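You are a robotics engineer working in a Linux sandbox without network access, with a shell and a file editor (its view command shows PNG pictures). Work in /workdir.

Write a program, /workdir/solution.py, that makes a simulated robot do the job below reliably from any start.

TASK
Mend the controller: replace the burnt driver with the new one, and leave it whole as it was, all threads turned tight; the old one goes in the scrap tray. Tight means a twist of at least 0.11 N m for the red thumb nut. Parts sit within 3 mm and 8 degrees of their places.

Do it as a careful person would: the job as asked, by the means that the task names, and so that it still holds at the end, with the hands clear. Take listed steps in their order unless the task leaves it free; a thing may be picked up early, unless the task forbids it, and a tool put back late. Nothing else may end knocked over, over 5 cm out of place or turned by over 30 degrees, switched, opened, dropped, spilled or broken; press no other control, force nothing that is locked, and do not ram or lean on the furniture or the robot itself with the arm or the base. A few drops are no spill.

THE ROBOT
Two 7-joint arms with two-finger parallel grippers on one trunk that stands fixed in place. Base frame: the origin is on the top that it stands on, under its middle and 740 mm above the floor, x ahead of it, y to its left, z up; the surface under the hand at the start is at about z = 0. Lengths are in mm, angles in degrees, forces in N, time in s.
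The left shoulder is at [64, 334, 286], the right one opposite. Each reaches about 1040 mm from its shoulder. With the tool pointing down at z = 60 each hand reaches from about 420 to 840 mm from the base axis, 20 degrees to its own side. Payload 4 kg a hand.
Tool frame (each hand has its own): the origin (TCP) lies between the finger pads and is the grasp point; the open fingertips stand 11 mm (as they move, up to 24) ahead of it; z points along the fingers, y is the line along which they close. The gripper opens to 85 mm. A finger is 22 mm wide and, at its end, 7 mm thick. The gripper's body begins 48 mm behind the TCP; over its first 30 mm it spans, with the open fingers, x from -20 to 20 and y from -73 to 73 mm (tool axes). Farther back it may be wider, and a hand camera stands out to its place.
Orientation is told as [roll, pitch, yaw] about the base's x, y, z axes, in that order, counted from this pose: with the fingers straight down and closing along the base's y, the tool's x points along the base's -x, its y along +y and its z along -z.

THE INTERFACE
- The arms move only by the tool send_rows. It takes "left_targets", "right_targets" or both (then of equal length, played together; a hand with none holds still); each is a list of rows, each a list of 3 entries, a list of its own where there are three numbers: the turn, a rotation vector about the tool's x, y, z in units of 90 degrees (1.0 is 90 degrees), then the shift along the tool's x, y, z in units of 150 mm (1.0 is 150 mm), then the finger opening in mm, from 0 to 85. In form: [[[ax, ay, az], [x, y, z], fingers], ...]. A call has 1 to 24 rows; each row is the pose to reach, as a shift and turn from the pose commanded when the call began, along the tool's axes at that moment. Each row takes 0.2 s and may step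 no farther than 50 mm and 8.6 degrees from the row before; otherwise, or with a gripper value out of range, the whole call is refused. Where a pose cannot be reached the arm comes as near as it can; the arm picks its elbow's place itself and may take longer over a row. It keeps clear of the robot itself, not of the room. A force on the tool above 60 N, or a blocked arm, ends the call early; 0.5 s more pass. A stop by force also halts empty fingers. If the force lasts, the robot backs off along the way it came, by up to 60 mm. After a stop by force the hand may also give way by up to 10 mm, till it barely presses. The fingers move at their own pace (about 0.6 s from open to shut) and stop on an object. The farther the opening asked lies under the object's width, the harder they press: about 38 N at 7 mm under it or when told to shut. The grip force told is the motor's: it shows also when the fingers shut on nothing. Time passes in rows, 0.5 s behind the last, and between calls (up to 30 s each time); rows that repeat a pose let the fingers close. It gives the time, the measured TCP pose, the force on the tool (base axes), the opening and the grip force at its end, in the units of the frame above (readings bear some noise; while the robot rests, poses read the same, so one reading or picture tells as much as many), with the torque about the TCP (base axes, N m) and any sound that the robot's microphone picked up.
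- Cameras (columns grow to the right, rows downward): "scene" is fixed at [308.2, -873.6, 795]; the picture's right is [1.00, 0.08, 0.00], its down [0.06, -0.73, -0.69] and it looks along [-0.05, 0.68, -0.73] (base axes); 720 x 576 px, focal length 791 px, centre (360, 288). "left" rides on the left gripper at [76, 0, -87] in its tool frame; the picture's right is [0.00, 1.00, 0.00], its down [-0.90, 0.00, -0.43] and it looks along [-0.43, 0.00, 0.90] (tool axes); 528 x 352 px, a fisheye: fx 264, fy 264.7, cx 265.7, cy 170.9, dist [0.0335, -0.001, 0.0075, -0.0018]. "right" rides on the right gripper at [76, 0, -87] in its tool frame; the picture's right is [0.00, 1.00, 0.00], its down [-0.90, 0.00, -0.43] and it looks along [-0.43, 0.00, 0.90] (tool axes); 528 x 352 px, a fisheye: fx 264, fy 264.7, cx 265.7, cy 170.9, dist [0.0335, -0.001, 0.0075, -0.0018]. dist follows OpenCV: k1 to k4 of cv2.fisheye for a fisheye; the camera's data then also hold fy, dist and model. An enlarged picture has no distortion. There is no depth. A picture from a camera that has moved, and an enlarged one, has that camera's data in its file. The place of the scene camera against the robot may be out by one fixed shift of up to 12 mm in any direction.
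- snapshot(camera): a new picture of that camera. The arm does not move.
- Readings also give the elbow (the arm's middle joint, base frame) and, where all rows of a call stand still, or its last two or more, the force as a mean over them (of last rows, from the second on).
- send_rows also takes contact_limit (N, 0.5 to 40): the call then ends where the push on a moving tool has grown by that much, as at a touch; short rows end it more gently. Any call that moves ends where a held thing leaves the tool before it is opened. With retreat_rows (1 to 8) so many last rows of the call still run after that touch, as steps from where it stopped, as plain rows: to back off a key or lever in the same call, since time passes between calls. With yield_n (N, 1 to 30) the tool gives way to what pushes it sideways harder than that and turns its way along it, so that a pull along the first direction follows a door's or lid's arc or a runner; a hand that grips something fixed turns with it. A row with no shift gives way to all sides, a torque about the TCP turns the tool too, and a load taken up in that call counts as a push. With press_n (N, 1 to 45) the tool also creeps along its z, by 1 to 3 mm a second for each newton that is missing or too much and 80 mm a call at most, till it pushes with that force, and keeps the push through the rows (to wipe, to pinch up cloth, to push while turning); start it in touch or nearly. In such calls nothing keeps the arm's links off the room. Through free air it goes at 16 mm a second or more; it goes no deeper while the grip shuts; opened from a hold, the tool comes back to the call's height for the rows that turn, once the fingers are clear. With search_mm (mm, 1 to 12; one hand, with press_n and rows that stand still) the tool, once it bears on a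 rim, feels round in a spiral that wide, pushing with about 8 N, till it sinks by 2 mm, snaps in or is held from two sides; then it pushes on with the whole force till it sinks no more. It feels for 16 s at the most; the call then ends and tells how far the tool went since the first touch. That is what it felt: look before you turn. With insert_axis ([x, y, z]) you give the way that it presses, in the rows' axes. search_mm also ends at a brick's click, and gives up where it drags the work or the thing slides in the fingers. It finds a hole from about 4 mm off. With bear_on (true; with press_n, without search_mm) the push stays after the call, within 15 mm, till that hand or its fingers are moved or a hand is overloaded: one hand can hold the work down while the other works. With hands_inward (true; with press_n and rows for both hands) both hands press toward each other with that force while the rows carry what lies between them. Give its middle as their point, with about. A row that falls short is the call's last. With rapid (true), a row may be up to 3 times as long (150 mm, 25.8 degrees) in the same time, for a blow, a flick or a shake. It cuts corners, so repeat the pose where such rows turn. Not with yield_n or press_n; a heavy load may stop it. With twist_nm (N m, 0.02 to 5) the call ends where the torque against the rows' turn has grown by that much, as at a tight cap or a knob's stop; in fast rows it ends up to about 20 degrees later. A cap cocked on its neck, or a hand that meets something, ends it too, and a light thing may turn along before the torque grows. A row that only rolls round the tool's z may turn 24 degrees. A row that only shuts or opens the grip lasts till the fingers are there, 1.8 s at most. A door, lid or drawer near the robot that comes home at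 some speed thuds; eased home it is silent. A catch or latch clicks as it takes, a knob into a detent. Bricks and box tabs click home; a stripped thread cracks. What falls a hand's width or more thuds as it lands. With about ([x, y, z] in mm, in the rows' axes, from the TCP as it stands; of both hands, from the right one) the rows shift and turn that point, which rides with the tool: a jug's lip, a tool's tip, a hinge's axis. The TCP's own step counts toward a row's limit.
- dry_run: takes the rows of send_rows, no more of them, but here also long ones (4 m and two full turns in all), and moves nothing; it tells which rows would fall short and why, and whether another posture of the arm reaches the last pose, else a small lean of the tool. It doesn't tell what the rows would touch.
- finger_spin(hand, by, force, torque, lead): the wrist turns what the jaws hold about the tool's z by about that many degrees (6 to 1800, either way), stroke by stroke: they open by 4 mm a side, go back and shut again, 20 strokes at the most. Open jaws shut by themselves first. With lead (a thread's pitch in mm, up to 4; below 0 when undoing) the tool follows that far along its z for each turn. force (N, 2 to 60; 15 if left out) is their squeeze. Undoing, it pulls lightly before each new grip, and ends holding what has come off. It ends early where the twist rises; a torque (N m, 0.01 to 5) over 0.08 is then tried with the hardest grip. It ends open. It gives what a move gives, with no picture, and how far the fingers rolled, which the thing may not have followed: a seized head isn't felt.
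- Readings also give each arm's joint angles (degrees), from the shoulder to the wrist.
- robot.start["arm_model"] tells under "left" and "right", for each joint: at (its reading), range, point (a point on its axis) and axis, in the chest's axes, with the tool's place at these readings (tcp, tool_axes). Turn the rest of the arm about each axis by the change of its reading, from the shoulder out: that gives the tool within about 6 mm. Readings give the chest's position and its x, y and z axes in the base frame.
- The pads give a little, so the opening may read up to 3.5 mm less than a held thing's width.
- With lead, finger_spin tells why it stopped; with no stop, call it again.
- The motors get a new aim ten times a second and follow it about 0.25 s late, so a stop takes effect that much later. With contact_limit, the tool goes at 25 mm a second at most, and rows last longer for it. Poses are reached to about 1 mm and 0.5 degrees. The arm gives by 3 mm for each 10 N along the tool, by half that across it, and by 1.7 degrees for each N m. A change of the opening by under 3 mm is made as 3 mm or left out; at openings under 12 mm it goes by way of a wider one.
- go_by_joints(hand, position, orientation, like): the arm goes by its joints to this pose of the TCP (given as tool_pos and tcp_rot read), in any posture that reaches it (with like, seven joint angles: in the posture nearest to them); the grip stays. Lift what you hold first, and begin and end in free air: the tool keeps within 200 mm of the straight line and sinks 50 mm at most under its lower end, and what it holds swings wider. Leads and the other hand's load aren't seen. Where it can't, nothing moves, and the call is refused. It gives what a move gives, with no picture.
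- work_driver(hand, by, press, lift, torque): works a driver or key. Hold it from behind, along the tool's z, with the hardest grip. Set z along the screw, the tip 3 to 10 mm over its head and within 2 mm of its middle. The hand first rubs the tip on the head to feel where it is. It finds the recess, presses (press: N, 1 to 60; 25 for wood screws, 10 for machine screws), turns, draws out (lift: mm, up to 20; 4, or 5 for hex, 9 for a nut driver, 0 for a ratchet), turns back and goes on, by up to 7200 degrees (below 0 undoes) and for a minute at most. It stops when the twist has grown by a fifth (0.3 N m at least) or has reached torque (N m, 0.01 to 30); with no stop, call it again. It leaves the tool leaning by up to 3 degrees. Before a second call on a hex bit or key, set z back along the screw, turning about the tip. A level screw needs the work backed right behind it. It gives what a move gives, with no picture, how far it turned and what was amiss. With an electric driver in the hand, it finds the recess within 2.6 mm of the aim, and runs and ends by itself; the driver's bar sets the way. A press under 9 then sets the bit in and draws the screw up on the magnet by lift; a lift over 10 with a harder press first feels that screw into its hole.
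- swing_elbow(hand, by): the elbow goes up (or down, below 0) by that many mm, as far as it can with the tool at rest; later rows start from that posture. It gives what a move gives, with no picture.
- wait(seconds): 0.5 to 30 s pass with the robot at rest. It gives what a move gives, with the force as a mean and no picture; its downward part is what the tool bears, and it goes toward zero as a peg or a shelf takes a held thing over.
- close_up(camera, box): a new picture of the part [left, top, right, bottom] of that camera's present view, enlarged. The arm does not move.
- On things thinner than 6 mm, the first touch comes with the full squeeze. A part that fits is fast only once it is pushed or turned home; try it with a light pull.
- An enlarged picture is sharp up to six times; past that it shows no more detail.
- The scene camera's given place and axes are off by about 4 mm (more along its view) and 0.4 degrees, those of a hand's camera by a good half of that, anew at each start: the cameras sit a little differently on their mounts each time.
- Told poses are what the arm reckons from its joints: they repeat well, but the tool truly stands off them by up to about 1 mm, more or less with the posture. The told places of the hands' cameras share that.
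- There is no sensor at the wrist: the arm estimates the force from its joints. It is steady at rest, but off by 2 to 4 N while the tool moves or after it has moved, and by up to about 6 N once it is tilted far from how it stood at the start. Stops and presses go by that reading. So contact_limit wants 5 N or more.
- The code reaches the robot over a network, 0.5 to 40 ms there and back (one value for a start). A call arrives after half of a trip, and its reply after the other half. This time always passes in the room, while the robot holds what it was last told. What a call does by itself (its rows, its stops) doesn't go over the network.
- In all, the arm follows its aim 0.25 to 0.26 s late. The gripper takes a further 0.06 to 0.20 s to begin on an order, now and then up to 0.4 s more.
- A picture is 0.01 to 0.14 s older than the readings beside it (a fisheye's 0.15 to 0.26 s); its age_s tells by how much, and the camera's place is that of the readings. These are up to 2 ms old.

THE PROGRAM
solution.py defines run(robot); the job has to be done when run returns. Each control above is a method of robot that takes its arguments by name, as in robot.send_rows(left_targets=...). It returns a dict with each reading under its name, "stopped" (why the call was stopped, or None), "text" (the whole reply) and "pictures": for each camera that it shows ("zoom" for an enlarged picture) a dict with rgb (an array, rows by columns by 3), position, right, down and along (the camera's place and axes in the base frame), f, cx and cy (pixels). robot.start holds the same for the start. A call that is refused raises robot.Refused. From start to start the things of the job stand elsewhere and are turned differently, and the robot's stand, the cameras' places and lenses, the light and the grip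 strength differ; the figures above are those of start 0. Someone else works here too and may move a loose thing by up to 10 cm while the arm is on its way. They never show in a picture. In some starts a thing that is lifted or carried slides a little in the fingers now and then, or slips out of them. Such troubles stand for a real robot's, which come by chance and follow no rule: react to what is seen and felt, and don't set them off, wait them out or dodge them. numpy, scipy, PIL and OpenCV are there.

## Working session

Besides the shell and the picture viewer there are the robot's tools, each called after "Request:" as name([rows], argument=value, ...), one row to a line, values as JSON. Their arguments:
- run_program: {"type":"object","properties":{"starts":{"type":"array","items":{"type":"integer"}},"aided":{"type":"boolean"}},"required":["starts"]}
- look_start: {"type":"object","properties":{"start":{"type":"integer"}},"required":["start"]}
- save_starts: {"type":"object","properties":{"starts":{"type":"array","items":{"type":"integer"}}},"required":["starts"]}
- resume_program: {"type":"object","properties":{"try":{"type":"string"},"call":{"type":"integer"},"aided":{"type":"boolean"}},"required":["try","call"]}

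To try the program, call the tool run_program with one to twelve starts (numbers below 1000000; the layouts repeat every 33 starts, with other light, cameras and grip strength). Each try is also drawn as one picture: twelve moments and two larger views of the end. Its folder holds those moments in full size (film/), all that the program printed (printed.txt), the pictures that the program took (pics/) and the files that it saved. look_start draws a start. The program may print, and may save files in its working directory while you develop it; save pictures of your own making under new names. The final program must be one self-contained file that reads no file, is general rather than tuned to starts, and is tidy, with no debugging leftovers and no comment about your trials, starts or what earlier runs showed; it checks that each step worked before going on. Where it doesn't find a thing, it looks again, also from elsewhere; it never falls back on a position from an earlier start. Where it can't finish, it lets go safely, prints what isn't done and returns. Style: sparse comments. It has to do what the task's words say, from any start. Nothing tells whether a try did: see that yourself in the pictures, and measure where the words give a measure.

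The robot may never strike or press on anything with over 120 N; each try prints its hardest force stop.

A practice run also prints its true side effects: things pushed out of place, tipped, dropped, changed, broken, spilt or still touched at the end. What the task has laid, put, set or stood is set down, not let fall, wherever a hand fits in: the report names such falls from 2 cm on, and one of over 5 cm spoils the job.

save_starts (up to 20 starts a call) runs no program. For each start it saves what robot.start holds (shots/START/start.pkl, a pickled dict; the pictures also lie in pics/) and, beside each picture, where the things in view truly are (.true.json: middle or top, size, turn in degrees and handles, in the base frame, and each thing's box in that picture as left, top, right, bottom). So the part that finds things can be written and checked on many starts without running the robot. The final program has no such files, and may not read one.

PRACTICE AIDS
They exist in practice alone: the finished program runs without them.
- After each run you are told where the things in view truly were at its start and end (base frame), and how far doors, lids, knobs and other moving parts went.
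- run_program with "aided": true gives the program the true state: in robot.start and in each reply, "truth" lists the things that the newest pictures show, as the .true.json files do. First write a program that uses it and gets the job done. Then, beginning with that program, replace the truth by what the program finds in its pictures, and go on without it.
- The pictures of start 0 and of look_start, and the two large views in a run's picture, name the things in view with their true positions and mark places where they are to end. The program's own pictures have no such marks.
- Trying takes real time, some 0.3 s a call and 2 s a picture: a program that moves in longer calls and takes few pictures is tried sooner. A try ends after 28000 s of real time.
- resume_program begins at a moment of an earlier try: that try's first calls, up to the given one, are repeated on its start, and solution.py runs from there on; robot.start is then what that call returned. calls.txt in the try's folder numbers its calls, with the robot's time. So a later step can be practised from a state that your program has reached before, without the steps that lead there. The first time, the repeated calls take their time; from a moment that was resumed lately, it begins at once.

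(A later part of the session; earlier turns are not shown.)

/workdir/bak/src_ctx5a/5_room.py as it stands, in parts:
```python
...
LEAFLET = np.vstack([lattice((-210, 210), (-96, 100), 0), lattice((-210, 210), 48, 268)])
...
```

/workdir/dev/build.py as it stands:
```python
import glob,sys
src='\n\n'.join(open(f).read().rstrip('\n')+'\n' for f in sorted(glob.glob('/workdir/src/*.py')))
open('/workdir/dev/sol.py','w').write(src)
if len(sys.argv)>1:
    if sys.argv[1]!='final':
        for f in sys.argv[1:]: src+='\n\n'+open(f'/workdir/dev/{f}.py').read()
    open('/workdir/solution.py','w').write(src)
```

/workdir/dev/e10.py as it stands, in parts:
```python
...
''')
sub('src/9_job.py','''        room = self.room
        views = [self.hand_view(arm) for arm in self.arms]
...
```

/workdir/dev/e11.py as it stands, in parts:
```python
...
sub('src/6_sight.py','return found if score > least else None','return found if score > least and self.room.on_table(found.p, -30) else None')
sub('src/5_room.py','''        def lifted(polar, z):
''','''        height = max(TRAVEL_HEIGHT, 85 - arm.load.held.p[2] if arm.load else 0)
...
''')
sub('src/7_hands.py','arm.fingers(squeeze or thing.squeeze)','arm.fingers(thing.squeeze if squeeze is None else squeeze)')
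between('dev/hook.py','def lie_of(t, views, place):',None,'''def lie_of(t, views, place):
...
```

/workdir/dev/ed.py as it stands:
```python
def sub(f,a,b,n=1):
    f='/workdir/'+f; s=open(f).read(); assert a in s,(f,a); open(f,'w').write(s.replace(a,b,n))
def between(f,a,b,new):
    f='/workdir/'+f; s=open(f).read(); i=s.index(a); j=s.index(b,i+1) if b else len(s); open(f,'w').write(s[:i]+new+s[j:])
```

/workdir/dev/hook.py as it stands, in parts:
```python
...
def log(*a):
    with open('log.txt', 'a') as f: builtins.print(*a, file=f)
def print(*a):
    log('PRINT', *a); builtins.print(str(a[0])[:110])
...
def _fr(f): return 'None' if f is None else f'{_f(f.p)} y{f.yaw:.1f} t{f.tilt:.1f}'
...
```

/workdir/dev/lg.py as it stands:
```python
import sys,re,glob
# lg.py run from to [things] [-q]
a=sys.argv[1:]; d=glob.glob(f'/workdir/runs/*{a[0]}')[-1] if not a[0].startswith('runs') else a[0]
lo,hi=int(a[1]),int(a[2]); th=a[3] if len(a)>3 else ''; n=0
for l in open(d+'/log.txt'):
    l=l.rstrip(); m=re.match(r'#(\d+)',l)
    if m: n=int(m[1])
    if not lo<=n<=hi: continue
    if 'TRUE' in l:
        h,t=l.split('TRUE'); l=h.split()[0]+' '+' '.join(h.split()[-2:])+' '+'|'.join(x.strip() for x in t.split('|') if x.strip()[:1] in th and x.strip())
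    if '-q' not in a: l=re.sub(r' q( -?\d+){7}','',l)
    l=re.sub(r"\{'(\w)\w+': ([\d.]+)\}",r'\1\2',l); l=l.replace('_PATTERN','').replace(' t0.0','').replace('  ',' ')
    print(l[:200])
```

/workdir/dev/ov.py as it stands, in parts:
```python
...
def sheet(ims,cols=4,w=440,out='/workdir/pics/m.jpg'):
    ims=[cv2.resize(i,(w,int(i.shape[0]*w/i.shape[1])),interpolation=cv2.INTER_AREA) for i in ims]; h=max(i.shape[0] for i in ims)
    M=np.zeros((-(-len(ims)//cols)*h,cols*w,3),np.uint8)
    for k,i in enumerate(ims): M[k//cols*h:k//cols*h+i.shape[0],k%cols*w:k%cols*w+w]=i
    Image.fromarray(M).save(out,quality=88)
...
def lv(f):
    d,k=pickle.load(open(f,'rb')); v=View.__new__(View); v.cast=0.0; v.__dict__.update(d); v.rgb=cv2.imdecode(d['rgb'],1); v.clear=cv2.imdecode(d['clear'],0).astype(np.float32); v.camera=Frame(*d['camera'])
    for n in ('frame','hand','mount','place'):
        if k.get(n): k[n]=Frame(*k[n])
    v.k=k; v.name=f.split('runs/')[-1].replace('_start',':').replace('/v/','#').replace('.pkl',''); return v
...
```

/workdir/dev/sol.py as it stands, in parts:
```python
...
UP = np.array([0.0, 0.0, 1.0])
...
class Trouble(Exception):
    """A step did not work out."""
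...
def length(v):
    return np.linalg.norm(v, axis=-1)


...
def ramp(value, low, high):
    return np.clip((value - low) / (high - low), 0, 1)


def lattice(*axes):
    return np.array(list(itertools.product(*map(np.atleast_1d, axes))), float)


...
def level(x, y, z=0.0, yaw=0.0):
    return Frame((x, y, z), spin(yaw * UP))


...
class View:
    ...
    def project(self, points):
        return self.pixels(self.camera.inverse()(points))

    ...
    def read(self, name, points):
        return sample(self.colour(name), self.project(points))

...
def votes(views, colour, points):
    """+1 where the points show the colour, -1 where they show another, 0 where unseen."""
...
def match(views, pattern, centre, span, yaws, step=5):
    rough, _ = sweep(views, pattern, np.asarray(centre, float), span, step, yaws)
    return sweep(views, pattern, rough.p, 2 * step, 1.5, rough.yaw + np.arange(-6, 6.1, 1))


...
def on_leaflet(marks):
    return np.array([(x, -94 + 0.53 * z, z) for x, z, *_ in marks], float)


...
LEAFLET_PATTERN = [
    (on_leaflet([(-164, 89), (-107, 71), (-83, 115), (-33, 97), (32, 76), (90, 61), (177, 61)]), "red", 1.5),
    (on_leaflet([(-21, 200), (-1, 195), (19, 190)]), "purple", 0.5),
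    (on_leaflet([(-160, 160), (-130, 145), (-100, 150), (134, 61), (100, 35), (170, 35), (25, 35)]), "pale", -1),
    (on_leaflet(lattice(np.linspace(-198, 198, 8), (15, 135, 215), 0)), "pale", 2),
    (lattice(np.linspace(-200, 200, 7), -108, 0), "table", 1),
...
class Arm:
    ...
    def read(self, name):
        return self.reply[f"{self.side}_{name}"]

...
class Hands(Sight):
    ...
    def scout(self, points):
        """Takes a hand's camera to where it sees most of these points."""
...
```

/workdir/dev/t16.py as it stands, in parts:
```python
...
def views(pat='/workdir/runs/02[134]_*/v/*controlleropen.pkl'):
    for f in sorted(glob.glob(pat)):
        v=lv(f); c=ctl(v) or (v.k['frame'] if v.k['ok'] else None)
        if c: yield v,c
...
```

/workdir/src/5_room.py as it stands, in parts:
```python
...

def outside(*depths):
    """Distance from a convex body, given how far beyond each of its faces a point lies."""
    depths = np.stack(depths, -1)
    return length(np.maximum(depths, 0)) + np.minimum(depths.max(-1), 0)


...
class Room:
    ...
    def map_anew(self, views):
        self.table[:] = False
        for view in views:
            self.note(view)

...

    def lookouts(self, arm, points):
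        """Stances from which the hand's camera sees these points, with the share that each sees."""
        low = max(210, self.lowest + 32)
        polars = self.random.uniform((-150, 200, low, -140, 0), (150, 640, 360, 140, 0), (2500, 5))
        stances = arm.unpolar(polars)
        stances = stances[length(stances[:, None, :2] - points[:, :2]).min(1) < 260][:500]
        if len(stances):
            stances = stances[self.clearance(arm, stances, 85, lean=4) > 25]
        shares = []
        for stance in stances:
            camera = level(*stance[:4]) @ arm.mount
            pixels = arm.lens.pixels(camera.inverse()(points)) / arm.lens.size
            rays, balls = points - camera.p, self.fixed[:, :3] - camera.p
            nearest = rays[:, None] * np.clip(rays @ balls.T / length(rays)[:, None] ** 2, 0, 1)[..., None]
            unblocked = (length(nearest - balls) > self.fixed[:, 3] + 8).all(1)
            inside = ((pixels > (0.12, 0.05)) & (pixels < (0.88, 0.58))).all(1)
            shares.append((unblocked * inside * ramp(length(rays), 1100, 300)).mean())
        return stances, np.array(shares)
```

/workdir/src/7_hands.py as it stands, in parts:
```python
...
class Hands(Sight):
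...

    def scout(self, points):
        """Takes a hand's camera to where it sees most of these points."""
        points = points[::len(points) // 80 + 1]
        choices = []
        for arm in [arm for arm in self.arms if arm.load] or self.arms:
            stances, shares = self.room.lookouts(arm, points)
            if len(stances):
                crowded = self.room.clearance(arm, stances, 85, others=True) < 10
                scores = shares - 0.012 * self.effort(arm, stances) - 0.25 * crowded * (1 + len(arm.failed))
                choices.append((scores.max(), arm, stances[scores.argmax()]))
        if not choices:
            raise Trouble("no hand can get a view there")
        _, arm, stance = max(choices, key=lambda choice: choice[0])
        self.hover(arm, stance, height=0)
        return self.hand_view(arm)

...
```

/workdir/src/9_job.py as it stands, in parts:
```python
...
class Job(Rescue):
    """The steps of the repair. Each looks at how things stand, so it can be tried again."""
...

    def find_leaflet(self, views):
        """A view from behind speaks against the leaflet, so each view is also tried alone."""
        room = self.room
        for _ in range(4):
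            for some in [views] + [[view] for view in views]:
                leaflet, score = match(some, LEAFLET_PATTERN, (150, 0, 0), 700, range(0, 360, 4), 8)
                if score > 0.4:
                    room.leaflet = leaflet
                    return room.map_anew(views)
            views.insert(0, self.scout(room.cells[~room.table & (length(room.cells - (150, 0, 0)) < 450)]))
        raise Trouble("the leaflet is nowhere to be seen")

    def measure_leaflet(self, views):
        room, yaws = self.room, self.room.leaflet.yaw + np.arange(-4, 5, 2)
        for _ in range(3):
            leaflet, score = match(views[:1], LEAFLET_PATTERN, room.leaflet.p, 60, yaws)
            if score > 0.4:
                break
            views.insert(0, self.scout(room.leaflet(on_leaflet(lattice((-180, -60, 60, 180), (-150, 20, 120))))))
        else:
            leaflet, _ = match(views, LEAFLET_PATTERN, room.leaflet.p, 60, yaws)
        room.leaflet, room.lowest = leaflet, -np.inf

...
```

View /workdir/pics/m.jpg

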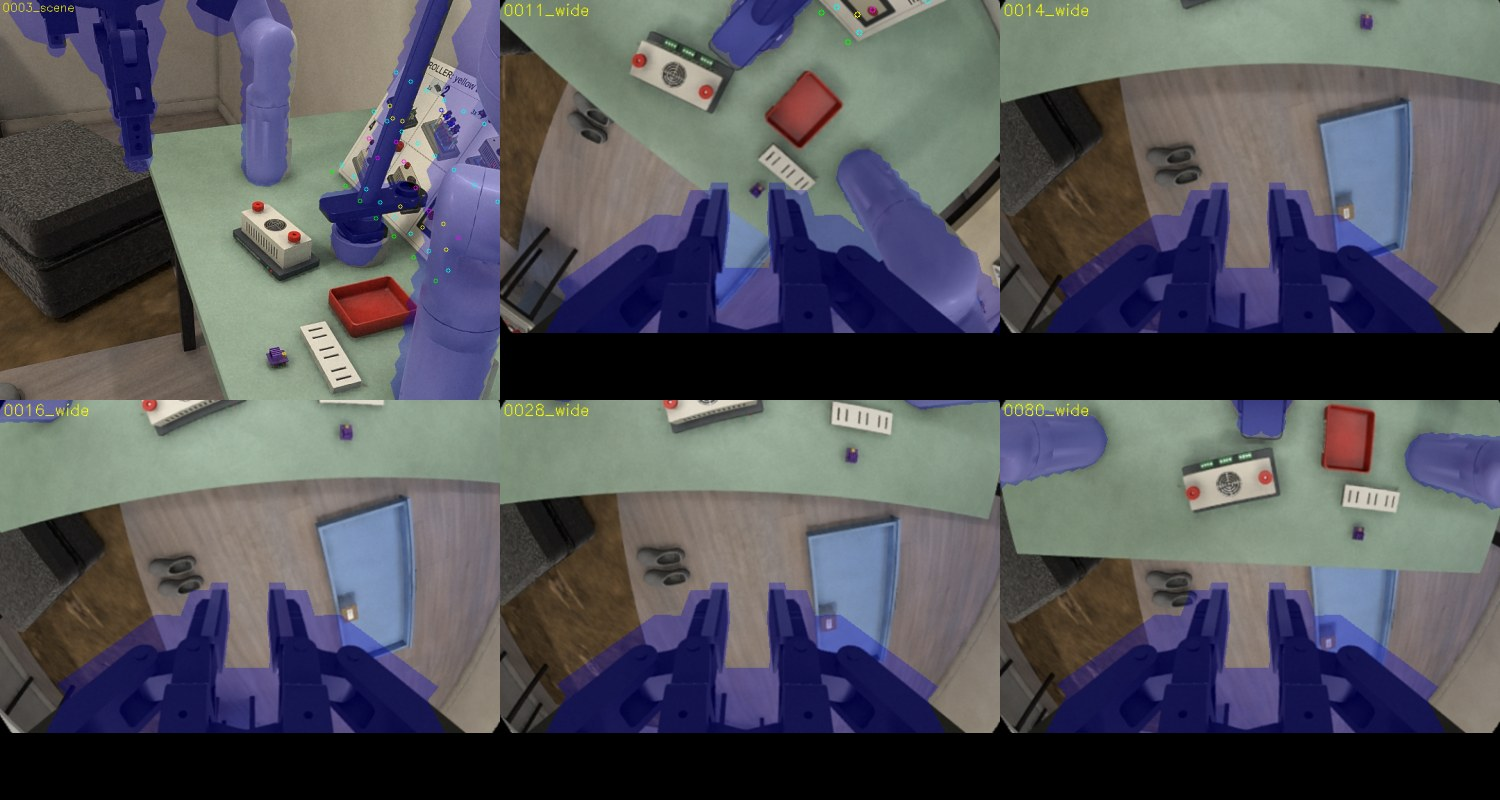

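```bash
cd /workdir; cat > /tmp/e.py <<'E'
import sys; sys.path.insert(0,'/workdir/dev')
from ed import *
between('src/9_job.py','    def find_leaflet(self, views):','    def measure_leaflet(','''    def find_leaflet(self, views):
        """Looks by turns at what is not yet seen and at the likeliest place."""
        room = self.room
        room.seen[:] = False
        for count in range(9):
            guesses = []
            # A view from behind speaks against the leaflet, so each view is also tried alone.
            for some in [views] + [[view] for view in (views[:1] if count else views)]:
                leaflet, score = match(some, LEAFLET_PATTERN, (150, 0, 0), 700, range(0, 360, 4), 8)
                if score > 0.4:
                    room.leaflet = leaflet
                    return room.map_anew(views)
                guesses.append(leaflet(LEAFLET_TARGETS))
            unknown = room.cells[~room.table & ~room.seen & (length(room.cells - (150, 0, 0)) < 450)]
            views.insert(0, self.scout(guesses[0] if count % 2 or not len(unknown) else unknown))
        raise Trouble("the leaflet is nowhere to be seen")

''')
sub('src/9_job.py','self.scout(room.leaflet(on_leaflet(lattice((-180, -60, 60, 180), (-150, 20, 120)))))','self.scout(room.leaflet(LEAFLET_TARGETS))')
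sub('src/5_room.py','''

def outside(''','''LEAFLET_TARGETS = on_leaflet(lattice((-180, -60, 60, 180), (-150, 20, 120)))


def outside(''')
E
python3 /tmp/e.py; sed -n 5,12p src/5_room.py; cat > dev/surv.py <<'E'
_st = Job.steps
def _steps(s):
    def rep():
        builtins.print('L', _fr(s.room.leaflet), 'C', _fr(s.controller.frame), 'T', _fr(s.tray.frame), 'D', _fr(s.spare.frame))
    return _st(s)[:1] + [('report', rep)]
Job.steps = _steps
E
python3 dev/build.py hook surv; python3 - <<'E'
import re,glob,collections
R=collections.defaultdict(list)
for d in sorted(glob.glob('runs/0[3-9]*_start*')):
    if int(d[5:8])<34: continue
    try: L=open(d+'/log.txt').read().split('===== take off')[0]
    except: continue
    if 'find the parts' not in L: continue
    s=int(d.split('start')[1]); sc=[float(l.split()[-1]) for l in L.split('\n') if 'match LEAFLET' in l]
    k=[i for i,x in enumerate(sc) if x>.4][0]
    R[s%33].append(f'{k}:{sc[k]:.2f}/{sc[-1]:.2f}')
print('; '.join(f'{k}: '+' '.join(v) for k,v in sorted(R.items())))
E
```

```text
                         chain((-85, 14, 95), (52, 14, 95), 18, 9), chain((-85, -14, 95), (52, -14, 95), 18, 9),
                         chain((0, 0, 15), (0, 0, 55), 46, 3)])
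LEAFLET_FACE = on_leaflet(lattice(np.linspace(-202, 202, 9), np.linspace(20, 280, 6)))
LEAFLET_TARGETS = on_leaflet(lattice((-180, -60, 60, 180), (-150, 20, 120)))


def outside(*depths):
    """Distance from a convex body, given how far beyond each of its faces a point lies."""
0: 0:0.74/0.98; 1: 0:0.85/0.85 0:0.85/0.55; 2: 0:0.57/0.91 0:0.62/0.56 0:0.63/0.56; 3: 4:0.44/0.41 2:0.58/0.69 0:0.53/0.74; 4: 0:0.71/0.76 0:0.65/0.77; 5: 0:0.49/0.85 0:0.69/0.76 0:0.76/0.79; 7: 0:0.68/0.73 0:0.77/0.60 0:0.75/0.65; 8: 0:0.58/0.57 111:0.41/0.24; 9: 0:0.51/0.68 0:0.52/0.56 0:0.74/0.44; 10: 0:0.70/0.76 0:0.58/0.27; 11: 0:0.70/0.93 0:0.94/0.91; 12: 0:0.60/0.91 0:0.74/0.93; 13: 0:0.80/0.52 0:0.66/0.54; 14: 0:0.74/0.71 0:0.80/0.75; 15: 0:0.98/0.53 1:0.68/0.55; 16: 0:0.79/0.61 0:0.56/0.61 0:0.46/0.44; 17: 1:0.85/0.89 0:0.94/0.87; 18: 0:0.75/0.92 0:0.66/0.67; 19: 0:0.84/0.76; 22: 0:0.59/0.82; 23: 0:0.48/0.92; 24: 0:0.65/0.78; 29: 0:0.65/0.50
```

```bash
cd /workdir; for s in 040_start107 040_start109; do grep "match LEAFLET" runs/$s/log.txt | tail -5 | cut -c26-; grep -o "L -\?[0-9]* -\?[0-9]* 133 y-\?[0-9]*" runs/$s/log.txt | head -1; ls runs/$s/v | grep wide | head -60 | tail -6 | tr '\n' ' '; done; cat > dev/t50.py <<'E'
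from ov import *
ims=[]
for a in sys.argv[1:]:
    r,L,ns=a.split(':'); L=[float(x) for x in L.split(',')]; L=level(L[0],L[1],0,L[2])
    for n in ns.split(','):
        v=lv(glob.glob(f'/workdir/runs/{r}/v/{int(n):04d}*')[0]); im=v.rgb.copy(); im[v.clear<.5]=(im[v.clear<.5]*.7+(0,0,60)).astype(np.uint8)
        for P,c,w in LEAFLET_PATTERN:
            for u in v.project(L(P)): cv2.circle(im,(int(u[0]),int(u[1])),3,{'red':(255,0,255),'purple':(0,0,255),'table':(0,255,0),'pale':(0,255,255) if w>0 else (255,255,0)}[c],1)
        cv2.putText(im,n,(3,16),0,.55,(255,255,0),1); ims.append(im)
        print(n,v.camera.p.round(),[(round(float(votes([v],c,L(P)).mean()),2),int((votes([v],c,L(P))!=0).sum())) for P,c,w in LEAFLET_PATTERN])
sheet(ims,3,440)
E
```

```text
-190.5 -66.0 0.0 y89.0 t0.0 0.41
-156.0 -15.0 0.0 y80.0 t0.0 0.02
-192.0 -84.5 0.0 y90.0 t0.0 0.14
-193.5 -86.0 0.0 y90.0 t0.0 0.10
-192.0 -74.0 0.0 y90.0 t0.0 0.24
L -191 -75 133 y90
0078_wide.pkl 0080_wide.pkl 0092_wide.pkl 0098_wide.pkl 0104_wide.pkl 0227_wide.pkl -232.5 -78.5 0.0 y79.0 t0.0 0.58
-256.5 -76.0 0.0 y70.0 t0.0 0.15
-241.0 -85.5 0.0 y78.0 t0.0 0.21
-240.0 -107.5 0.0 y76.0 t0.0 0.13
-242.5 -91.5 0.0 y78.0 t0.0 0.27
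L -242 -90 133 y79
0005_wide.pkl 0011_wide.pkl 0014_wide.pkl 0017_wide.pkl 0019_wide.pkl 0136_wide.pkl 
```

```bash
cd /workdir/dev; python3 t50.py 040_start107:-191,-75,90:92,98,104 040_start109:-242,-90,79:14,17,19
```

```text
92 [-295. -122.  435.] [(-1.0, 7), (-1.0, 3), (0.19, 7), (0.79, 24), (1.0, 7)]
98 [-298. -114.  417.] [(-1.0, 7), (-1.0, 3), (0.72, 7), (0.81, 24), (1.0, 7)]
104 [-244. -176.  419.] [(-0.75, 7), (-0.98, 3), (-0.52, 7), (0.8, 24), (0.96, 7)]
14 [-260.   92.  442.] [(-0.86, 7), (-1.0, 3), (-0.05, 7), (0.89, 22), (1.0, 7)]
17 [-315.   61.  450.] [(-1.0, 7), (-1.0, 3), (0.35, 7), (0.97, 24), (1.0, 7)]
19 [-311.  134.  458.] [(-1.0, 7), (-1.0, 3), (0.78, 7), (0.9, 24), (1.0, 7)]
```

View /workdir/pics/m.jpg

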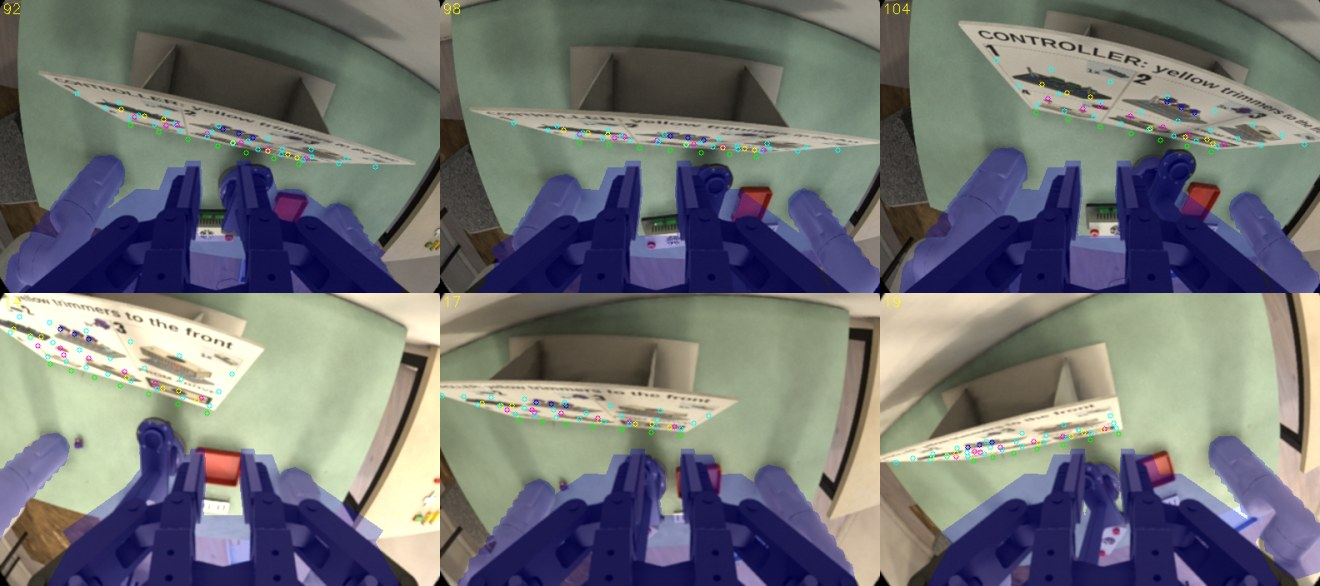

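```bash
cd /workdir; cat > /tmp/e.py <<'E'
import sys; sys.path.insert(0,'/workdir/dev')
from ed import *
sub('src/5_room.py','''    def lookouts(self, arm, points):
        """Stances from which the hand's camera sees these points, with the share that each sees."""''','''    def lookouts(self, arm, points, normal):
        """Stances from which the hand's camera sees these points of a surface, with the share that each sees."""''')
sub('src/5_room.py','''            shares.append((unblocked * inside * ramp(length(rays), 1100, 300)).mean())''','''            facing = ramp(-rays @ normal / length(rays), 0.1, 0.55)
            shares.append((unblocked * inside * facing * ramp(length(rays), 1100, 300)).mean())''')
sub('src/5_room.py','''LEAFLET_TARGETS = on_leaflet(lattice((-180, -60, 60, 180), (-150, 20, 120)))
''','')
sub('src/7_hands.py','def scout(self, points):','def scout(self, points, normal=UP):')
sub('src/7_hands.py','self.room.lookouts(arm, points)','self.room.lookouts(arm, points, normal)')
sub('src/9_job.py','guesses.append(leaflet(LEAFLET_TARGETS))','guesses.append(leaflet)')
sub('src/9_job.py','self.scout(guesses[0] if count % 2 or not len(unknown) else unknown)','self.face_leaflet(guesses[0]) if count % 2 or not len(unknown) else self.scout(unknown)')
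sub('src/9_job.py','self.scout(room.leaflet(LEAFLET_TARGETS))','self.face_leaflet(room.leaflet)')
sub('src/9_job.py','''    def find_leaflet(self, views):''','''    def face_leaflet(self, frame):
        points = on_leaflet(lattice((-180, -60, 60, 180), (-150, 20, 120)))
        return self.scout(frame(points), frame.R @ (0, -0.88, 0.47))

    def find_leaflet(self, views):''')
E
python3 /tmp/e.py; grep -n "lookouts\|scout(" src/*.py dev/fake.py | cut -c1-150; python3 dev/build.py hook surv
```

```text
src/5_room.py:172:    def lookouts(self, arm, points, normal):
src/7_hands.py:121:    def scout(self, points, normal=UP):
src/7_hands.py:126:            stances, shares = self.room.lookouts(arm, points, normal)
src/7_hands.py:162:            views = [self.scout(np.vstack(unseen + [room.cells[near][::60]]))]
src/9_job.py:22:        views.insert(0, self.scout(controller.frame(lattice((-110, 0, 110), (-110, 0, 110), 0))))
src/9_job.py:40:        return self.scout(frame(points), frame.R @ (0, -0.88, 0.47))
src/9_job.py:56:            views.insert(0, self.face_leaflet(guesses[0]) if count % 2 or not len(unknown) else self.scout(unknown))
```

Request:
run_program(starts=[107,109,140,173,142,139,133,131,135,141], aided=true)

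```text
start 107: the program ran to its end; ended at 37 s after 21 calls; force stops 0; side effects: none; picture: runs/041_start107/film.png
truly, at the start (base frame, mm): plotter controller middle [143.0, -44.0, 33.0], turned 104.0 degrees; fan hood middle [143.0, -44.0, 36.0], turned 104.0 degrees; driver middle [225.0, 201.0, 11.0], turned -91.0 degrees; red thumb nut middle [156.0, -98.0, 63.0], turned 104.0 degrees; red thumb nut middle [129.0, 10.0, 63.0], turned 104.0 degrees; scrap tray top [55.0, 150.0, 4.0], turned 2.0 degrees; spares holder middle [155.0, 215.0, 6.0], turned 90.0 degrees
truly, at the end (base frame, mm): plotter controller middle [143.0, -44.0, 33.0], turned 104.0 degrees; fan hood middle [143.0, -44.0, 36.0], turned 104.0 degrees; driver middle [225.0, 201.0, 11.0], turned -91.0 degrees; red thumb nut middle [156.0, -98.0, 63.0], turned 104.0 degrees; red thumb nut middle [129.0, 10.0, 63.0], turned 104.0 degrees; scrap tray top [55.0, 150.0, 4.0], turned 2.0 degrees; spares holder middle [155.0, 215.0, 6.0], turned 90.0 degrees; scrap tray middle [55.0, 150.0, 14.0], turned 2.0 degrees
L -188.0 -73.5 0.0 y90.0 t0.0 C 143.5 -45.0 0.0 y-79.0 t0.0 T 56.5 150.0 0.0 y-2.0 t0.0 D 227.2 200.3 0.0 y0.0 t0.0
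The controller is mended.

start 109: the program ran to its end; ended at 26 s after 18 calls; force stops 0; side effects: none; picture: runs/041_start109/film.png
truly, at the start (base frame, mm): plotter controller middle [184.0, -52.0, 33.0], turned 137.0 degrees; fan hood middle [184.0, -52.0, 36.0], turned 137.0 degrees; driver middle [22.0, -236.0, 11.0], turned -90.0 degrees; red thumb nut middle [225.0, -90.0, 63.0], turned 137.0 degrees; red thumb nut middle [143.0, -14.0, 63.0], turned 137.0 degrees; scrap tray top [25.0, 125.0, 4.0], turned 90.0 degrees; spares holder middle [155.0, 115.0, 6.0], turned 90.0 degrees
truly, at the end (base frame, mm): plotter controller middle [184.0, -52.0, 33.0], turned 137.0 degrees; fan hood middle [184.0, -52.0, 36.0], turned 137.0 degrees; driver middle [22.0, -236.0, 11.0], turned -90.0 degrees; red thumb nut middle [225.0, -90.0, 63.0], turned 137.0 degrees; red thumb nut middle [143.0, -14.0, 63.0], turned 137.0 degrees; scrap tray top [25.0, 125.0, 4.0], turned 90.0 degrees; leaflet middle [-242.0, -90.0, 133.0], turned 79.0 degrees
L -239.5 -90.0 0.0 y79.0 t0.0 C 182.0 -53.0 0.0 y-42.0 t0.0 T 25.0 123.5 0.0 y88.0 t0.0 D 25.7 -233.0 0.0 y0.0 t0.0
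The controller is mended.

start 140: the program ran to its end; ended at 29 s after 20 calls; force stops 0; side effects: none; picture: runs/041_start140/film.png
truly, at the start (base frame, mm): plotter controller middle [143.0, -44.0, 33.0], turned 104.0 degrees; fan hood middle [143.0, -44.0, 36.0], turned 104.0 degrees; driver middle [225.0, 201.0, 11.0], turned -91.0 degrees; red thumb nut middle [156.0, -98.0, 63.0], turned 104.0 degrees; red thumb nut middle [129.0, 10.0, 63.0], turned 104.0 degrees; scrap tray top [55.0, 150.0, 4.0], turned 2.0 degrees; spares holder middle [155.0, 215.0, 6.0], turned 90.0 degrees
truly, at the end (base frame, mm): plotter controller middle [143.0, -44.0, 33.0], turned 104.0 degrees; fan hood middle [143.0, -44.0, 36.0], turned 104.0 degrees; driver middle [225.0, 201.0, 11.0], turned -91.0 degrees; red thumb nut middle [156.0, -98.0, 63.0], turned 104.0 degrees; red thumb nut middle [129.0, 10.0, 63.0], turned 104.0 degrees; scrap tray top [55.0, 150.0, 4.0], turned 2.0 degrees; leaflet middle [-191.0, -75.0, 133.0], turned 90.0 degrees
L -189.5 -73.0 0.0 y90.0 t0.0 C 140.5 -43.5 0.0 y-76.0 t0.0 T 53.5 148.5 0.0 y0.0 t0.0 D 226.8 198.1 0.0 y0.0 t0.0
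The controller is mended.

start 173: the program ran to its end; ended at 199 s after 237 calls; force stops 0; side effects: none; picture: runs/041_start173/film.png
truly, at the start (base frame, mm): plotter controller middle [143.0, -44.0, 33.0], turned 104.0 degrees; fan hood middle [143.0, -44.0, 36.0], turned 104.0 degrees; driver middle [225.0, 201.0, 11.0], turned -91.0 degrees; red thumb nut middle [156.0, -98.0, 63.0], turned 104.0 degrees; red thumb nut middle [129.0, 10.0, 63.0], turned 104.0 degrees; scrap tray top [55.0, 150.0, 4.0], turned 2.0 degrees; spares holder middle [155.0, 215.0, 6.0], turned 90.0 degrees
truly, at the end (base frame, mm): plotter controller middle [143.0, -44.0, 33.0], turned 104.0 degrees; fan hood middle [143.0, -44.0, 36.0], turned 104.0 degrees; driver middle [225.0, 201.0, 11.0], turned -91.0 degrees; red thumb nut middle [156.0, -98.0, 63.0], turned 104.0 degrees; red thumb nut middle [129.0, 10.0, 63.0], turned 104.0 degrees; scrap tray top [55.0, 150.0, 4.0], turned 2.0 degrees; spares holder middle [155.0, 215.0, 6.0], turned 90.0 degrees; scrap tray middle [55.0, 150.0, 14.0], turned 2.0 degrees
find the parts: the left arm does not get there
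find the parts: the left arm does not get there
find the parts: the left arm does not get there
find the parts: the left arm does not get there
find the parts: the left arm does not get there
find the parts: the left arm does not get there
Not done: find the parts; report

start 142: the program ran to its end; ended at 25 s after 17 calls; force stops 0; side effects: none; picture: runs/041_start142/film.png
truly, at the start (base frame, mm): plotter controller middle [184.0, -52.0, 33.0], turned 137.0 degrees; fan hood middle [184.0, -52.0, 36.0], turned 137.0 degrees; driver middle [22.0, -236.0, 11.0], turned -90.0 degrees; red thumb nut middle [225.0, -90.0, 63.0], turned 137.0 degrees; red thumb nut middle [143.0, -14.0, 63.0], turned 137.0 degrees; scrap tray top [25.0, 125.0, 4.0], turned 90.0 degrees; spares holder middle [155.0, 115.0, 6.0], turned 90.0 degrees; scrap tray middle [25.0, 125.0, 14.0], turned 90.0 degrees
truly, at the end (base frame, mm): plotter controller middle [184.0, -52.0, 33.0], turned 137.0 degrees; fan hood middle [184.0, -52.0, 36.0], turned 137.0 degrees; driver middle [22.0, -236.0, 11.0], turned -90.0 degrees; red thumb nut middle [225.0, -90.0, 63.0], turned 137.0 degrees; red thumb nut middle [143.0, -14.0, 63.0], turned 137.0 degrees; scrap tray top [25.0, 125.0, 4.0], turned 90.0 degrees; leaflet middle [-242.0, -90.0, 133.0], turned 79.0 degrees
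L -240.0 -88.0 0.0 y79.0 t0.0 C 183.0 -53.0 0.0 y-43.0 t0.0 T 25.0 122.0 0.0 y-90.0 t0.0 D 22.1 -234.9 0.0 y0.0 t0.0
The controller is mended.

start 139: the program ran to its end; ended at 27 s after 19 calls; force stops 0; side effects: none; picture: runs/041_start139/film.png
truly, at the start (base frame, mm): plotter controller middle [136.0, -90.0, 33.0], turned 101.0 degrees; fan hood middle [136.0, -90.0, 36.0], turned 101.0 degrees; driver middle [133.0, 37.0, 11.0], turned 151.0 degrees; red thumb nut middle [147.0, -145.0, 63.0], turned 101.0 degrees; red thumb nut middle [126.0, -35.0, 63.0], turned 101.0 degrees; spares holder middle [155.0, 215.0, 6.0], turned 90.0 degrees
truly, at the end (base frame, mm): plotter controller middle [136.0, -90.0, 33.0], turned 101.0 degrees; fan hood middle [136.0, -90.0, 36.0], turned 101.0 degrees; driver middle [133.0, 37.0, 11.0], turned 151.0 degrees; red thumb nut middle [147.0, -145.0, 63.0], turned 101.0 degrees; red thumb nut middle [126.0, -35.0, 63.0], turned 101.0 degrees; scrap tray top [50.0, 126.0, 4.0], turned -173.0 degrees; scrap tray middle [50.0, 126.0, 14.0], turned -173.0 degrees; leaflet middle [-212.0, -1.0, 133.0], turned 107.0 degrees; spares holder middle [155.0, 215.0, 6.0], turned 90.0 degrees
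L -212.0 0.0 0.0 y107.0 t0.0 C 138.0 -91.0 0.0 y-79.0 t0.0 T 50.0 126.5 0.0 y5.0 t0.0 D 131.5 34.4 0.0 y0.0 t0.0
The controller is mended.

start 133: the program ran to its end; ended at 18 s after 14 calls; force stops 0; side effects: none; picture: runs/041_start133/film.png
truly, at the start (base frame, mm): plotter controller middle [90.0, -158.0, 33.0], turned 83.0 degrees; fan hood middle [90.0, -158.0, 36.0], turned 83.0 degrees; driver middle [5.0, 143.0, 11.0], turned 101.0 degrees; red thumb nut middle [84.0, -214.0, 63.0], turned 83.0 degrees; red thumb nut middle [97.0, -103.0, 63.0], turned 83.0 degrees; scrap tray top [181.0, 57.0, 4.0], turned 124.0 degrees; scrap tray middle [181.0, 57.0, 14.0], turned 124.0 degrees; spares holder middle [155.0, 215.0, 6.0], turned 90.0 degrees
truly, at the end (base frame, mm): plotter controller middle [90.0, -158.0, 33.0], turned 83.0 degrees; fan hood middle [90.0, -158.0, 36.0], turned 83.0 degrees; driver middle [5.0, 143.0, 11.0], turned 101.0 degrees; red thumb nut middle [84.0, -214.0, 63.0], turned 83.0 degrees; red thumb nut middle [97.0, -103.0, 63.0], turned 83.0 degrees; scrap tray top [181.0, 57.0, 4.0], turned 124.0 degrees; leaflet middle [-204.0, 135.0, 133.0], turned 103.0 degrees
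L -202.5 138.5 0.0 y102.0 t0.0 C 88.5 -160.0 0.0 y83.0 t0.0 T 178.5 55.0 0.0 y-54.0 t0.0 D 0.7 143.1 0.0 y0.0 t0.0
The controller is mended.

start 131: the program ran to its end; ended at 18 s after 13 calls; force stops 0; side effects: none; picture: runs/041_start131/film.png
truly, at the start (base frame, mm): plotter controller middle [114.0, 181.0, 33.0], turned -99.0 degrees; fan hood middle [114.0, 181.0, 36.0], turned -99.0 degrees; driver middle [213.0, 14.0, 11.0], turned 71.0 degrees; red thumb nut middle [123.0, 236.0, 63.0], turned -99.0 degrees; red thumb nut middle [106.0, 126.0, 63.0], turned -99.0 degrees; scrap tray top [261.0, 175.0, 4.0], turned 119.0 degrees; leaflet middle [479.0, 181.0, 133.0], turned -82.0 degrees; scrap tray middle [261.0, 175.0, 14.0], turned 119.0 degrees; spares holder middle [95.0, -65.0, 6.0], turned -90.0 degrees
truly, at the end (base frame, mm): plotter controller middle [114.0, 181.0, 33.0], turned -99.0 degrees; fan hood middle [114.0, 181.0, 36.0], turned -99.0 degrees; driver middle [213.0, 14.0, 11.0], turned 71.0 degrees; red thumb nut middle [123.0, 236.0, 63.0], turned -99.0 degrees; red thumb nut middle [106.0, 126.0, 63.0], turned -99.0 degrees; scrap tray top [261.0, 175.0, 4.0], turned 119.0 degrees; leaflet middle [479.0, 181.0, 133.0], turned -82.0 degrees; scrap tray middle [261.0, 175.0, 14.0], turned 119.0 degrees
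L 477.0 178.0 0.0 y-82.0 t0.0 C 113.5 180.0 0.0 y80.0 t0.0 T 261.5 173.5 0.0 y-61.0 t0.0 D 217.1 13.5 0.0 y0.0 t0.0
The controller is mended.

start 135: the program ran to its end; ended at 16 s after 11 calls; force stops 0; side effects: none; picture: runs/041_start135/film.png
truly, at the start (base frame, mm): plotter controller middle [199.0, -236.0, 33.0], turned -77.0 degrees; fan hood middle [199.0, -236.0, 36.0], turned -77.0 degrees; driver middle [276.0, -358.0, 11.0], turned -27.0 degrees; red thumb nut middle [186.0, -182.0, 63.0], turned -77.0 degrees; red thumb nut middle [211.0, -291.0, 63.0], turned -77.0 degrees; scrap tray top [404.0, -403.0, 4.0], turned 115.0 degrees; leaflet middle [371.0, -123.0, 133.0], turned -46.0 degrees; spares holder middle [325.0, -474.0, 6.0], turned -45.0 degrees; scrap tray middle [404.0, -403.0, 14.0], turned 115.0 degrees
truly, at the end (base frame, mm): plotter controller middle [199.0, -236.0, 33.0], turned -77.0 degrees; fan hood middle [199.0, -236.0, 36.0], turned -77.0 degrees; driver middle [276.0, -358.0, 11.0], turned -27.0 degrees; red thumb nut middle [186.0, -182.0, 63.0], turned -77.0 degrees; red thumb nut middle [211.0, -291.0, 63.0], turned -77.0 degrees; scrap tray top [404.0, -403.0, 4.0], turned 115.0 degrees; leaflet middle [371.0, -123.0, 133.0], turned -46.0 degrees; scrap tray middle [404.0, -403.0, 14.0], turned 115.0 degrees; spares holder middle [325.0, -474.0, 6.0], turned -45.0 degrees
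L 374.0 -126.0 0.0 y-46.0 t0.0 C 199.0 -237.0 0.0 y-75.0 t0.0 T 403.5 -403.5 0.0 y-64.0 t0.0 D 276.7 -355.6 0.0 y0.0 t0.0
The controller is mended.

start 141: the program ran to its end; ended at 9 s after 9 calls; force stops 0; side effects: none; picture: runs/041_start141/film.png
truly, at the start (base frame, mm): plotter controller middle [269.0, -243.0, 33.0], turned -19.0 degrees; fan hood middle [269.0, -243.0, 36.0], turned -19.0 degrees; driver middle [189.0, -385.0, 11.0], turned -34.0 degrees; red thumb nut middle [216.0, -224.0, 63.0], turned -19.0 degrees; red thumb nut middle [322.0, -261.0, 63.0], turned -19.0 degrees; scrap tray top [393.0, -383.0, 4.0], turned -120.0 degrees; leaflet middle [451.0, -126.0, 133.0], turned -45.0 degrees; spares holder middle [325.0, -474.0, 6.0], turned -45.0 degrees; scrap tray middle [393.0, -383.0, 14.0], turned -120.0 degrees
truly, at the end (base frame, mm): plotter controller middle [269.0, -243.0, 33.0], turned -19.0 degrees; fan hood middle [269.0, -243.0, 36.0], turned -19.0 degrees; driver middle [189.0, -385.0, 11.0], turned -34.0 degrees; red thumb nut middle [216.0, -224.0, 63.0], turned -19.0 degrees; red thumb nut middle [322.0, -261.0, 63.0], turned -19.0 degrees; scrap tray top [393.0, -383.0, 4.0], turned -120.0 degrees; leaflet middle [451.0, -126.0, 133.0], turned -45.0 degrees; spares holder middle [325.0, -474.0, 6.0], turned -45.0 degrees; scrap tray middle [393.0, -383.0, 14.0], turned -120.0 degrees
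L 449.0 -127.0 0.0 y-45.0 t0.0 C 267.0 -241.5 0.0 y-18.0 t0.0 T 391.5 -383.5 0.0 y61.0 t0.0 D 187.4 -383.4 0.0 y0.0 t0.0
The controller is mended.
```

```bash
cd /workdir; python3 dev/lg.py 041_start173 0 50 X -q | sed -E 's/ F .* q / q /' | cut -c1-230 | head -64
```

```text
===== find the parts
#1 t1.2 attempt/survey l3 p 425.4 337.0 390.8 r -0.1 -0.2 -0.2 q 123 -41 70 85 40 106 136
#2 t2.7 attempt/survey r5 p 449.1 -100.4 390.6 r 0.1 -0.1 -0.1 q 12 22 -30 67 11 94 140
#3 snapshot scene 
#4 snapshot left 
#5 snapshot right 
  match LEAFLET 71.0 348.5 0.0 y91.0 0.28
  match LEAFLET 109.0 -1.0 0.0 y74.0 0.17
  match LEAFLET 153.0 281.5 0.0 y95.0 0.20
  match LEAFLET 57.5 330.5 0.0 y95.0 0.28
#6 t7.2 travel/follow r4 p 388.5 -210.5 390.0 r -0.1 -0.1 -20.0 q -2 6 -25 86 3 89 137
#7 t8.5 calibrate/fingers l1 p 426.1 338.0 390.1 r 0.0 -0.1 -0.1 q 123 -41 71 85 40 106 136
#8 close_up left 
  CAL left True -77.7 1.6 106.4 0.87
#9 t12.8 travel/follow l16 p 281.8 113.7 353.5 r 0.2 0.1 -104.7 q 168 -52 54 100 43 111 175
#10 t13.6 travel/raise_elbow l0 b250 p 282.1 113.9 353.9 r 0.1 0.1 -104.6 q 168 -52 54 99 43 111 175
#11 t14.4 travel/raise_elbow l0 b250 p 282.1 113.9 353.9 r 0.1 0.1 -104.6 q 168 -52 54 99 43 111 175
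#12 snapshot left 
  match LEAFLET -191.0 -72.0 0.0 y91.0 0.57
  match CLOSED 141.5 -43.5 0.0 y-78.0 0.81
#13 t17.7 travel/follow r4 p 493.6 -253.9 389.8 r -0.2 0.2 -29.9 q -4 19 -21 70 7 93 134
#14 t18.6 travel/follow l10 p 274.5 95.8 351.1 r 0.1 -0.1 -111.2 q 175 -55 53 99 46 114 175
#15 t19.4 travel/raise_elbow l0 b250 p 274.6 96.0 351.2 r 0.1 -0.1 -111.1 q 175 -55 53 99 46 114 175
#16 t20.2 travel/raise_elbow l0 b250 p 274.6 96.0 351.2 r 0.1 -0.1 -111.1 q 175 -55 53 99 46 114 175
#17 t21.0 travel/follow l10 p 273.1 95.2 351.2 r 0.1 -0.1 -111.1 q 175 -55 53 99 46 114 175
#18 t21.8 travel/raise_elbow l0 b250 p 273.1 95.2 351.2 r 0.1 -0.1 -111.1 q 175 -55 53 99 46 114 175
#19 t22.6 travel/raise_elbow l0 b250 p 273.1 95.3 351.2 r 0.1 -0.1 -111.1 q 175 -55 53 99 46 114 175
#20 t23.4 travel/follow l10 p 272.6 94.4 351.1 r 0.1 -0.1 -111.6 q 176 -55 53 99 46 114 176
#21 t24.2 travel/raise_elbow l0 b250 p 272.6 94.4 351.1 r 0.1 -0.1 -111.6 q 176 -55 53 99 46 114 176
#22 t25.0 travel/raise_elbow l0 b250 p 272.6 94.4 351.1 r 0.1 -0.1 -111.6 q 175 -55 53 99 46 114 176
#23 t25.7 travel/follow l10 p 271.5 95.0 350.4 r 0.1 -0.1 -111.6 q 175 -55 53 99 46 114 175
#24 t26.5 travel/raise_elbow l0 b250 p 271.5 95.1 350.9 r 0.1 -0.1 -111.6 q 175 -55 53 99 46 114 175
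#25 t27.4 travel/raise_elbow l0 b250 p 271.5 95.1 350.9 r 0.1 -0.1 -111.6 q 175 -55 53 99 46 114 175
#26 t28.1 travel/follow l10 p 270.7 94.3 349.6 r 0.0 -0.6 -112.1 q 175 -56 52 99 46 113 176
#27 t28.9 travel/raise_elbow l0 b250 p 270.6 94.3 349.7 r 0.0 -0.6 -112.1 q 175 -56 52 99 46 113 176
#28 t29.7 travel/raise_elbow l0 b250 p 270.6 94.3 349.7 r 0.0 -0.6 -112.1 q 175 -56 52 99 46 113 176
PRINT find the parts: the left arm does not get there
#29 t30.4 attempt/survey l2 p 269.6 96.0 360.3 r 0.0 -0.6 -111.6 q 175 -55 52 98 45 114 176
#30 t31.1 attempt/survey r1 p 493.3 -253.5 390.0 r -0.2 0.1 -29.8 q -4 19 -21 70 7 93 134
#31 snapshot scene 
#32 snapshot left 
#33 snapshot right 
  match LEAFLET -194.0 -64.5 0.0 y87.0 0.36
  match LEAFLET -186.5 -67.5 0.0 y90.0 0.32
  match LEAFLET 45.5 -394.5 0.0 y44.0 0.17
  match LEAFLET 61.5 336.5 0.0 y91.0 0.27
#34 t34.9 travel/follow l4 p 269.5 95.9 360.1 r 0.0 -0.6 -111.6 q 175 -55 52 98 45 114 176
#35 t35.7 travel/raise_elbow l0 b250 p 269.5 95.9 360.1 r 0.0 -0.6 -111.6 q 175 -55 52 98 45 114 176
#36 t36.5 travel/raise_elbow l0 b250 p 269.5 95.9 360.1 r 0.0 -0.6 -111.6 q 175 -55 52 98 45 114 176
#37 t37.3 travel/follow l4 p 270.4 95.4 360.1 r 0.5 -0.6 -112.2 q 175 -55 52 98 45 114 176
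#38 t38.1 travel/raise_elbow l0 b250 p 270.4 95.4 360.1 r 0.5 -0.6 -112.2 q 175 -55 52 98 45 114 176
#39 t38.9 travel/raise_elbow l0 b250 p 270.4 95.4 360.1 r 0.5 -0.6 -112.1 q 175 -55 52 98 45 114 176
#40 t39.6 travel/follow l4 p 270.4 95.4 360.0 r 0.5 -0.7 -112.2 q 175 -55 51 98 45 114 176
#41 t40.4 travel/raise_elbow l0 b250 p 270.5 95.4 360.0 r 0.5 -0.7 -112.2 q 175 -55 51 98 45 114 176
#42 t41.3 travel/raise_elbow l0 b250 p 270.5 95.4 360.0 r 0.5 -0.7 -112.2 q 175 -55 51 98 45 114 176
#43 t42.0 travel/follow l4 p 270.5 95.6 360.0 r 0.5 -1.2 -112.2 q 175 -55 51 98 45 114 176
#44 t42.8 travel/raise_elbow l0 b250 p 270.5 95.5 360.0 r 0.5 -1.2 -112.2 q 175 -55 51 98 45 114 176
#45 t43.6 travel/raise_elbow l0 b250 p 270.5 95.5 360.0 r 0.5 -1.2 -112.2 q 175 -55 51 98 45 114 176
#46 t44.3 travel/follow l4 p 270.5 95.5 360.0 r 0.5 -1.2 -112.2 q 175 -55 51 98 45 114 176
#47 t45.2 travel/raise_elbow l0 b250 p 270.5 95.5 360.0 r 0.5 -1.2 -112.2 q 175 -55 51 98 45 114 176
#48 t46.0 travel/raise_elbow l0 b250 p 270.5 95.5 360.0 r 0.5 -1.2 -112.1 q 175 -55 51 98 45 114 176
PRINT find the parts: the left arm does not get there
#49 t46.7 attempt/survey l1 p 269.1 97.4 369.1 r 0.5 -1.2 -112.2 q 175 -55 50 97 45 116 176
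#50 t47.4 attempt/survey r1 p 493.3 -253.5 390.0 r -0.2 0.1 -29.8 q -4 19 -21 70 7 93 134
```

Request:
save_starts(starts=[200,201,202,203,205,206,207,208,209,210,211,212,213,214,215,216,217,219,220,221])

```text
shots/200: start.pkl, pics/000_scene.true.json, pics/000_right.true.json, pics/000_left.true.json
shots/201: start.pkl, pics/000_scene.true.json, pics/000_right.true.json, pics/000_left.true.json
shots/202: start.pkl, pics/000_scene.true.json, pics/000_right.true.json, pics/000_left.true.json
shots/203: start.pkl, pics/000_scene.true.json, pics/000_right.true.json, pics/000_left.true.json
shots/205: start.pkl, pics/000_scene.true.json, pics/000_right.true.json, pics/000_left.true.json
shots/206: start.pkl, pics/000_scene.true.json, pics/000_right.true.json, pics/000_left.true.json
shots/207: start.pkl, pics/000_scene.true.json, pics/000_right.true.json, pics/000_left.true.json
shots/208: start.pkl, pics/000_scene.true.json, pics/000_right.true.json, pics/000_left.true.json
shots/209: start.pkl, pics/000_scene.true.json, pics/000_right.true.json, pics/000_left.true.json
shots/210: start.pkl, pics/000_scene.true.json, pics/000_right.true.json, pics/000_left.true.json
shots/211: start.pkl, pics/000_scene.true.json, pics/000_right.true.json, pics/000_left.true.json
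shots/212: start.pkl, pics/000_scene.true.json, pics/000_right.true.json, pics/000_left.true.json
shots/213: start.pkl, pics/000_scene.true.json, pics/000_right.true.json, pics/000_left.true.json
shots/214: start.pkl, pics/000_scene.true.json, pics/000_right.true.json, pics/000_left.true.json
shots/215: start.pkl, pics/000_scene.true.json, pics/000_right.true.json, pics/000_left.true.json
shots/216: start.pkl, pics/000_scene.true.json, pics/000_right.true.json, pics/000_left.true.json
shots/217: start.pkl, pics/000_scene.true.json, pics/000_right.true.json, pics/000_left.true.json
shots/219: start.pkl, pics/000_scene.true.json, pics/000_right.true.json, pics/000_left.true.json
shots/220: start.pkl, pics/000_scene.true.json, pics/000_right.true.json, pics/000_left.true.json
shots/221: start.pkl, pics/000_scene.true.json, pics/000_right.true.json, pics/000_left.true.json
```

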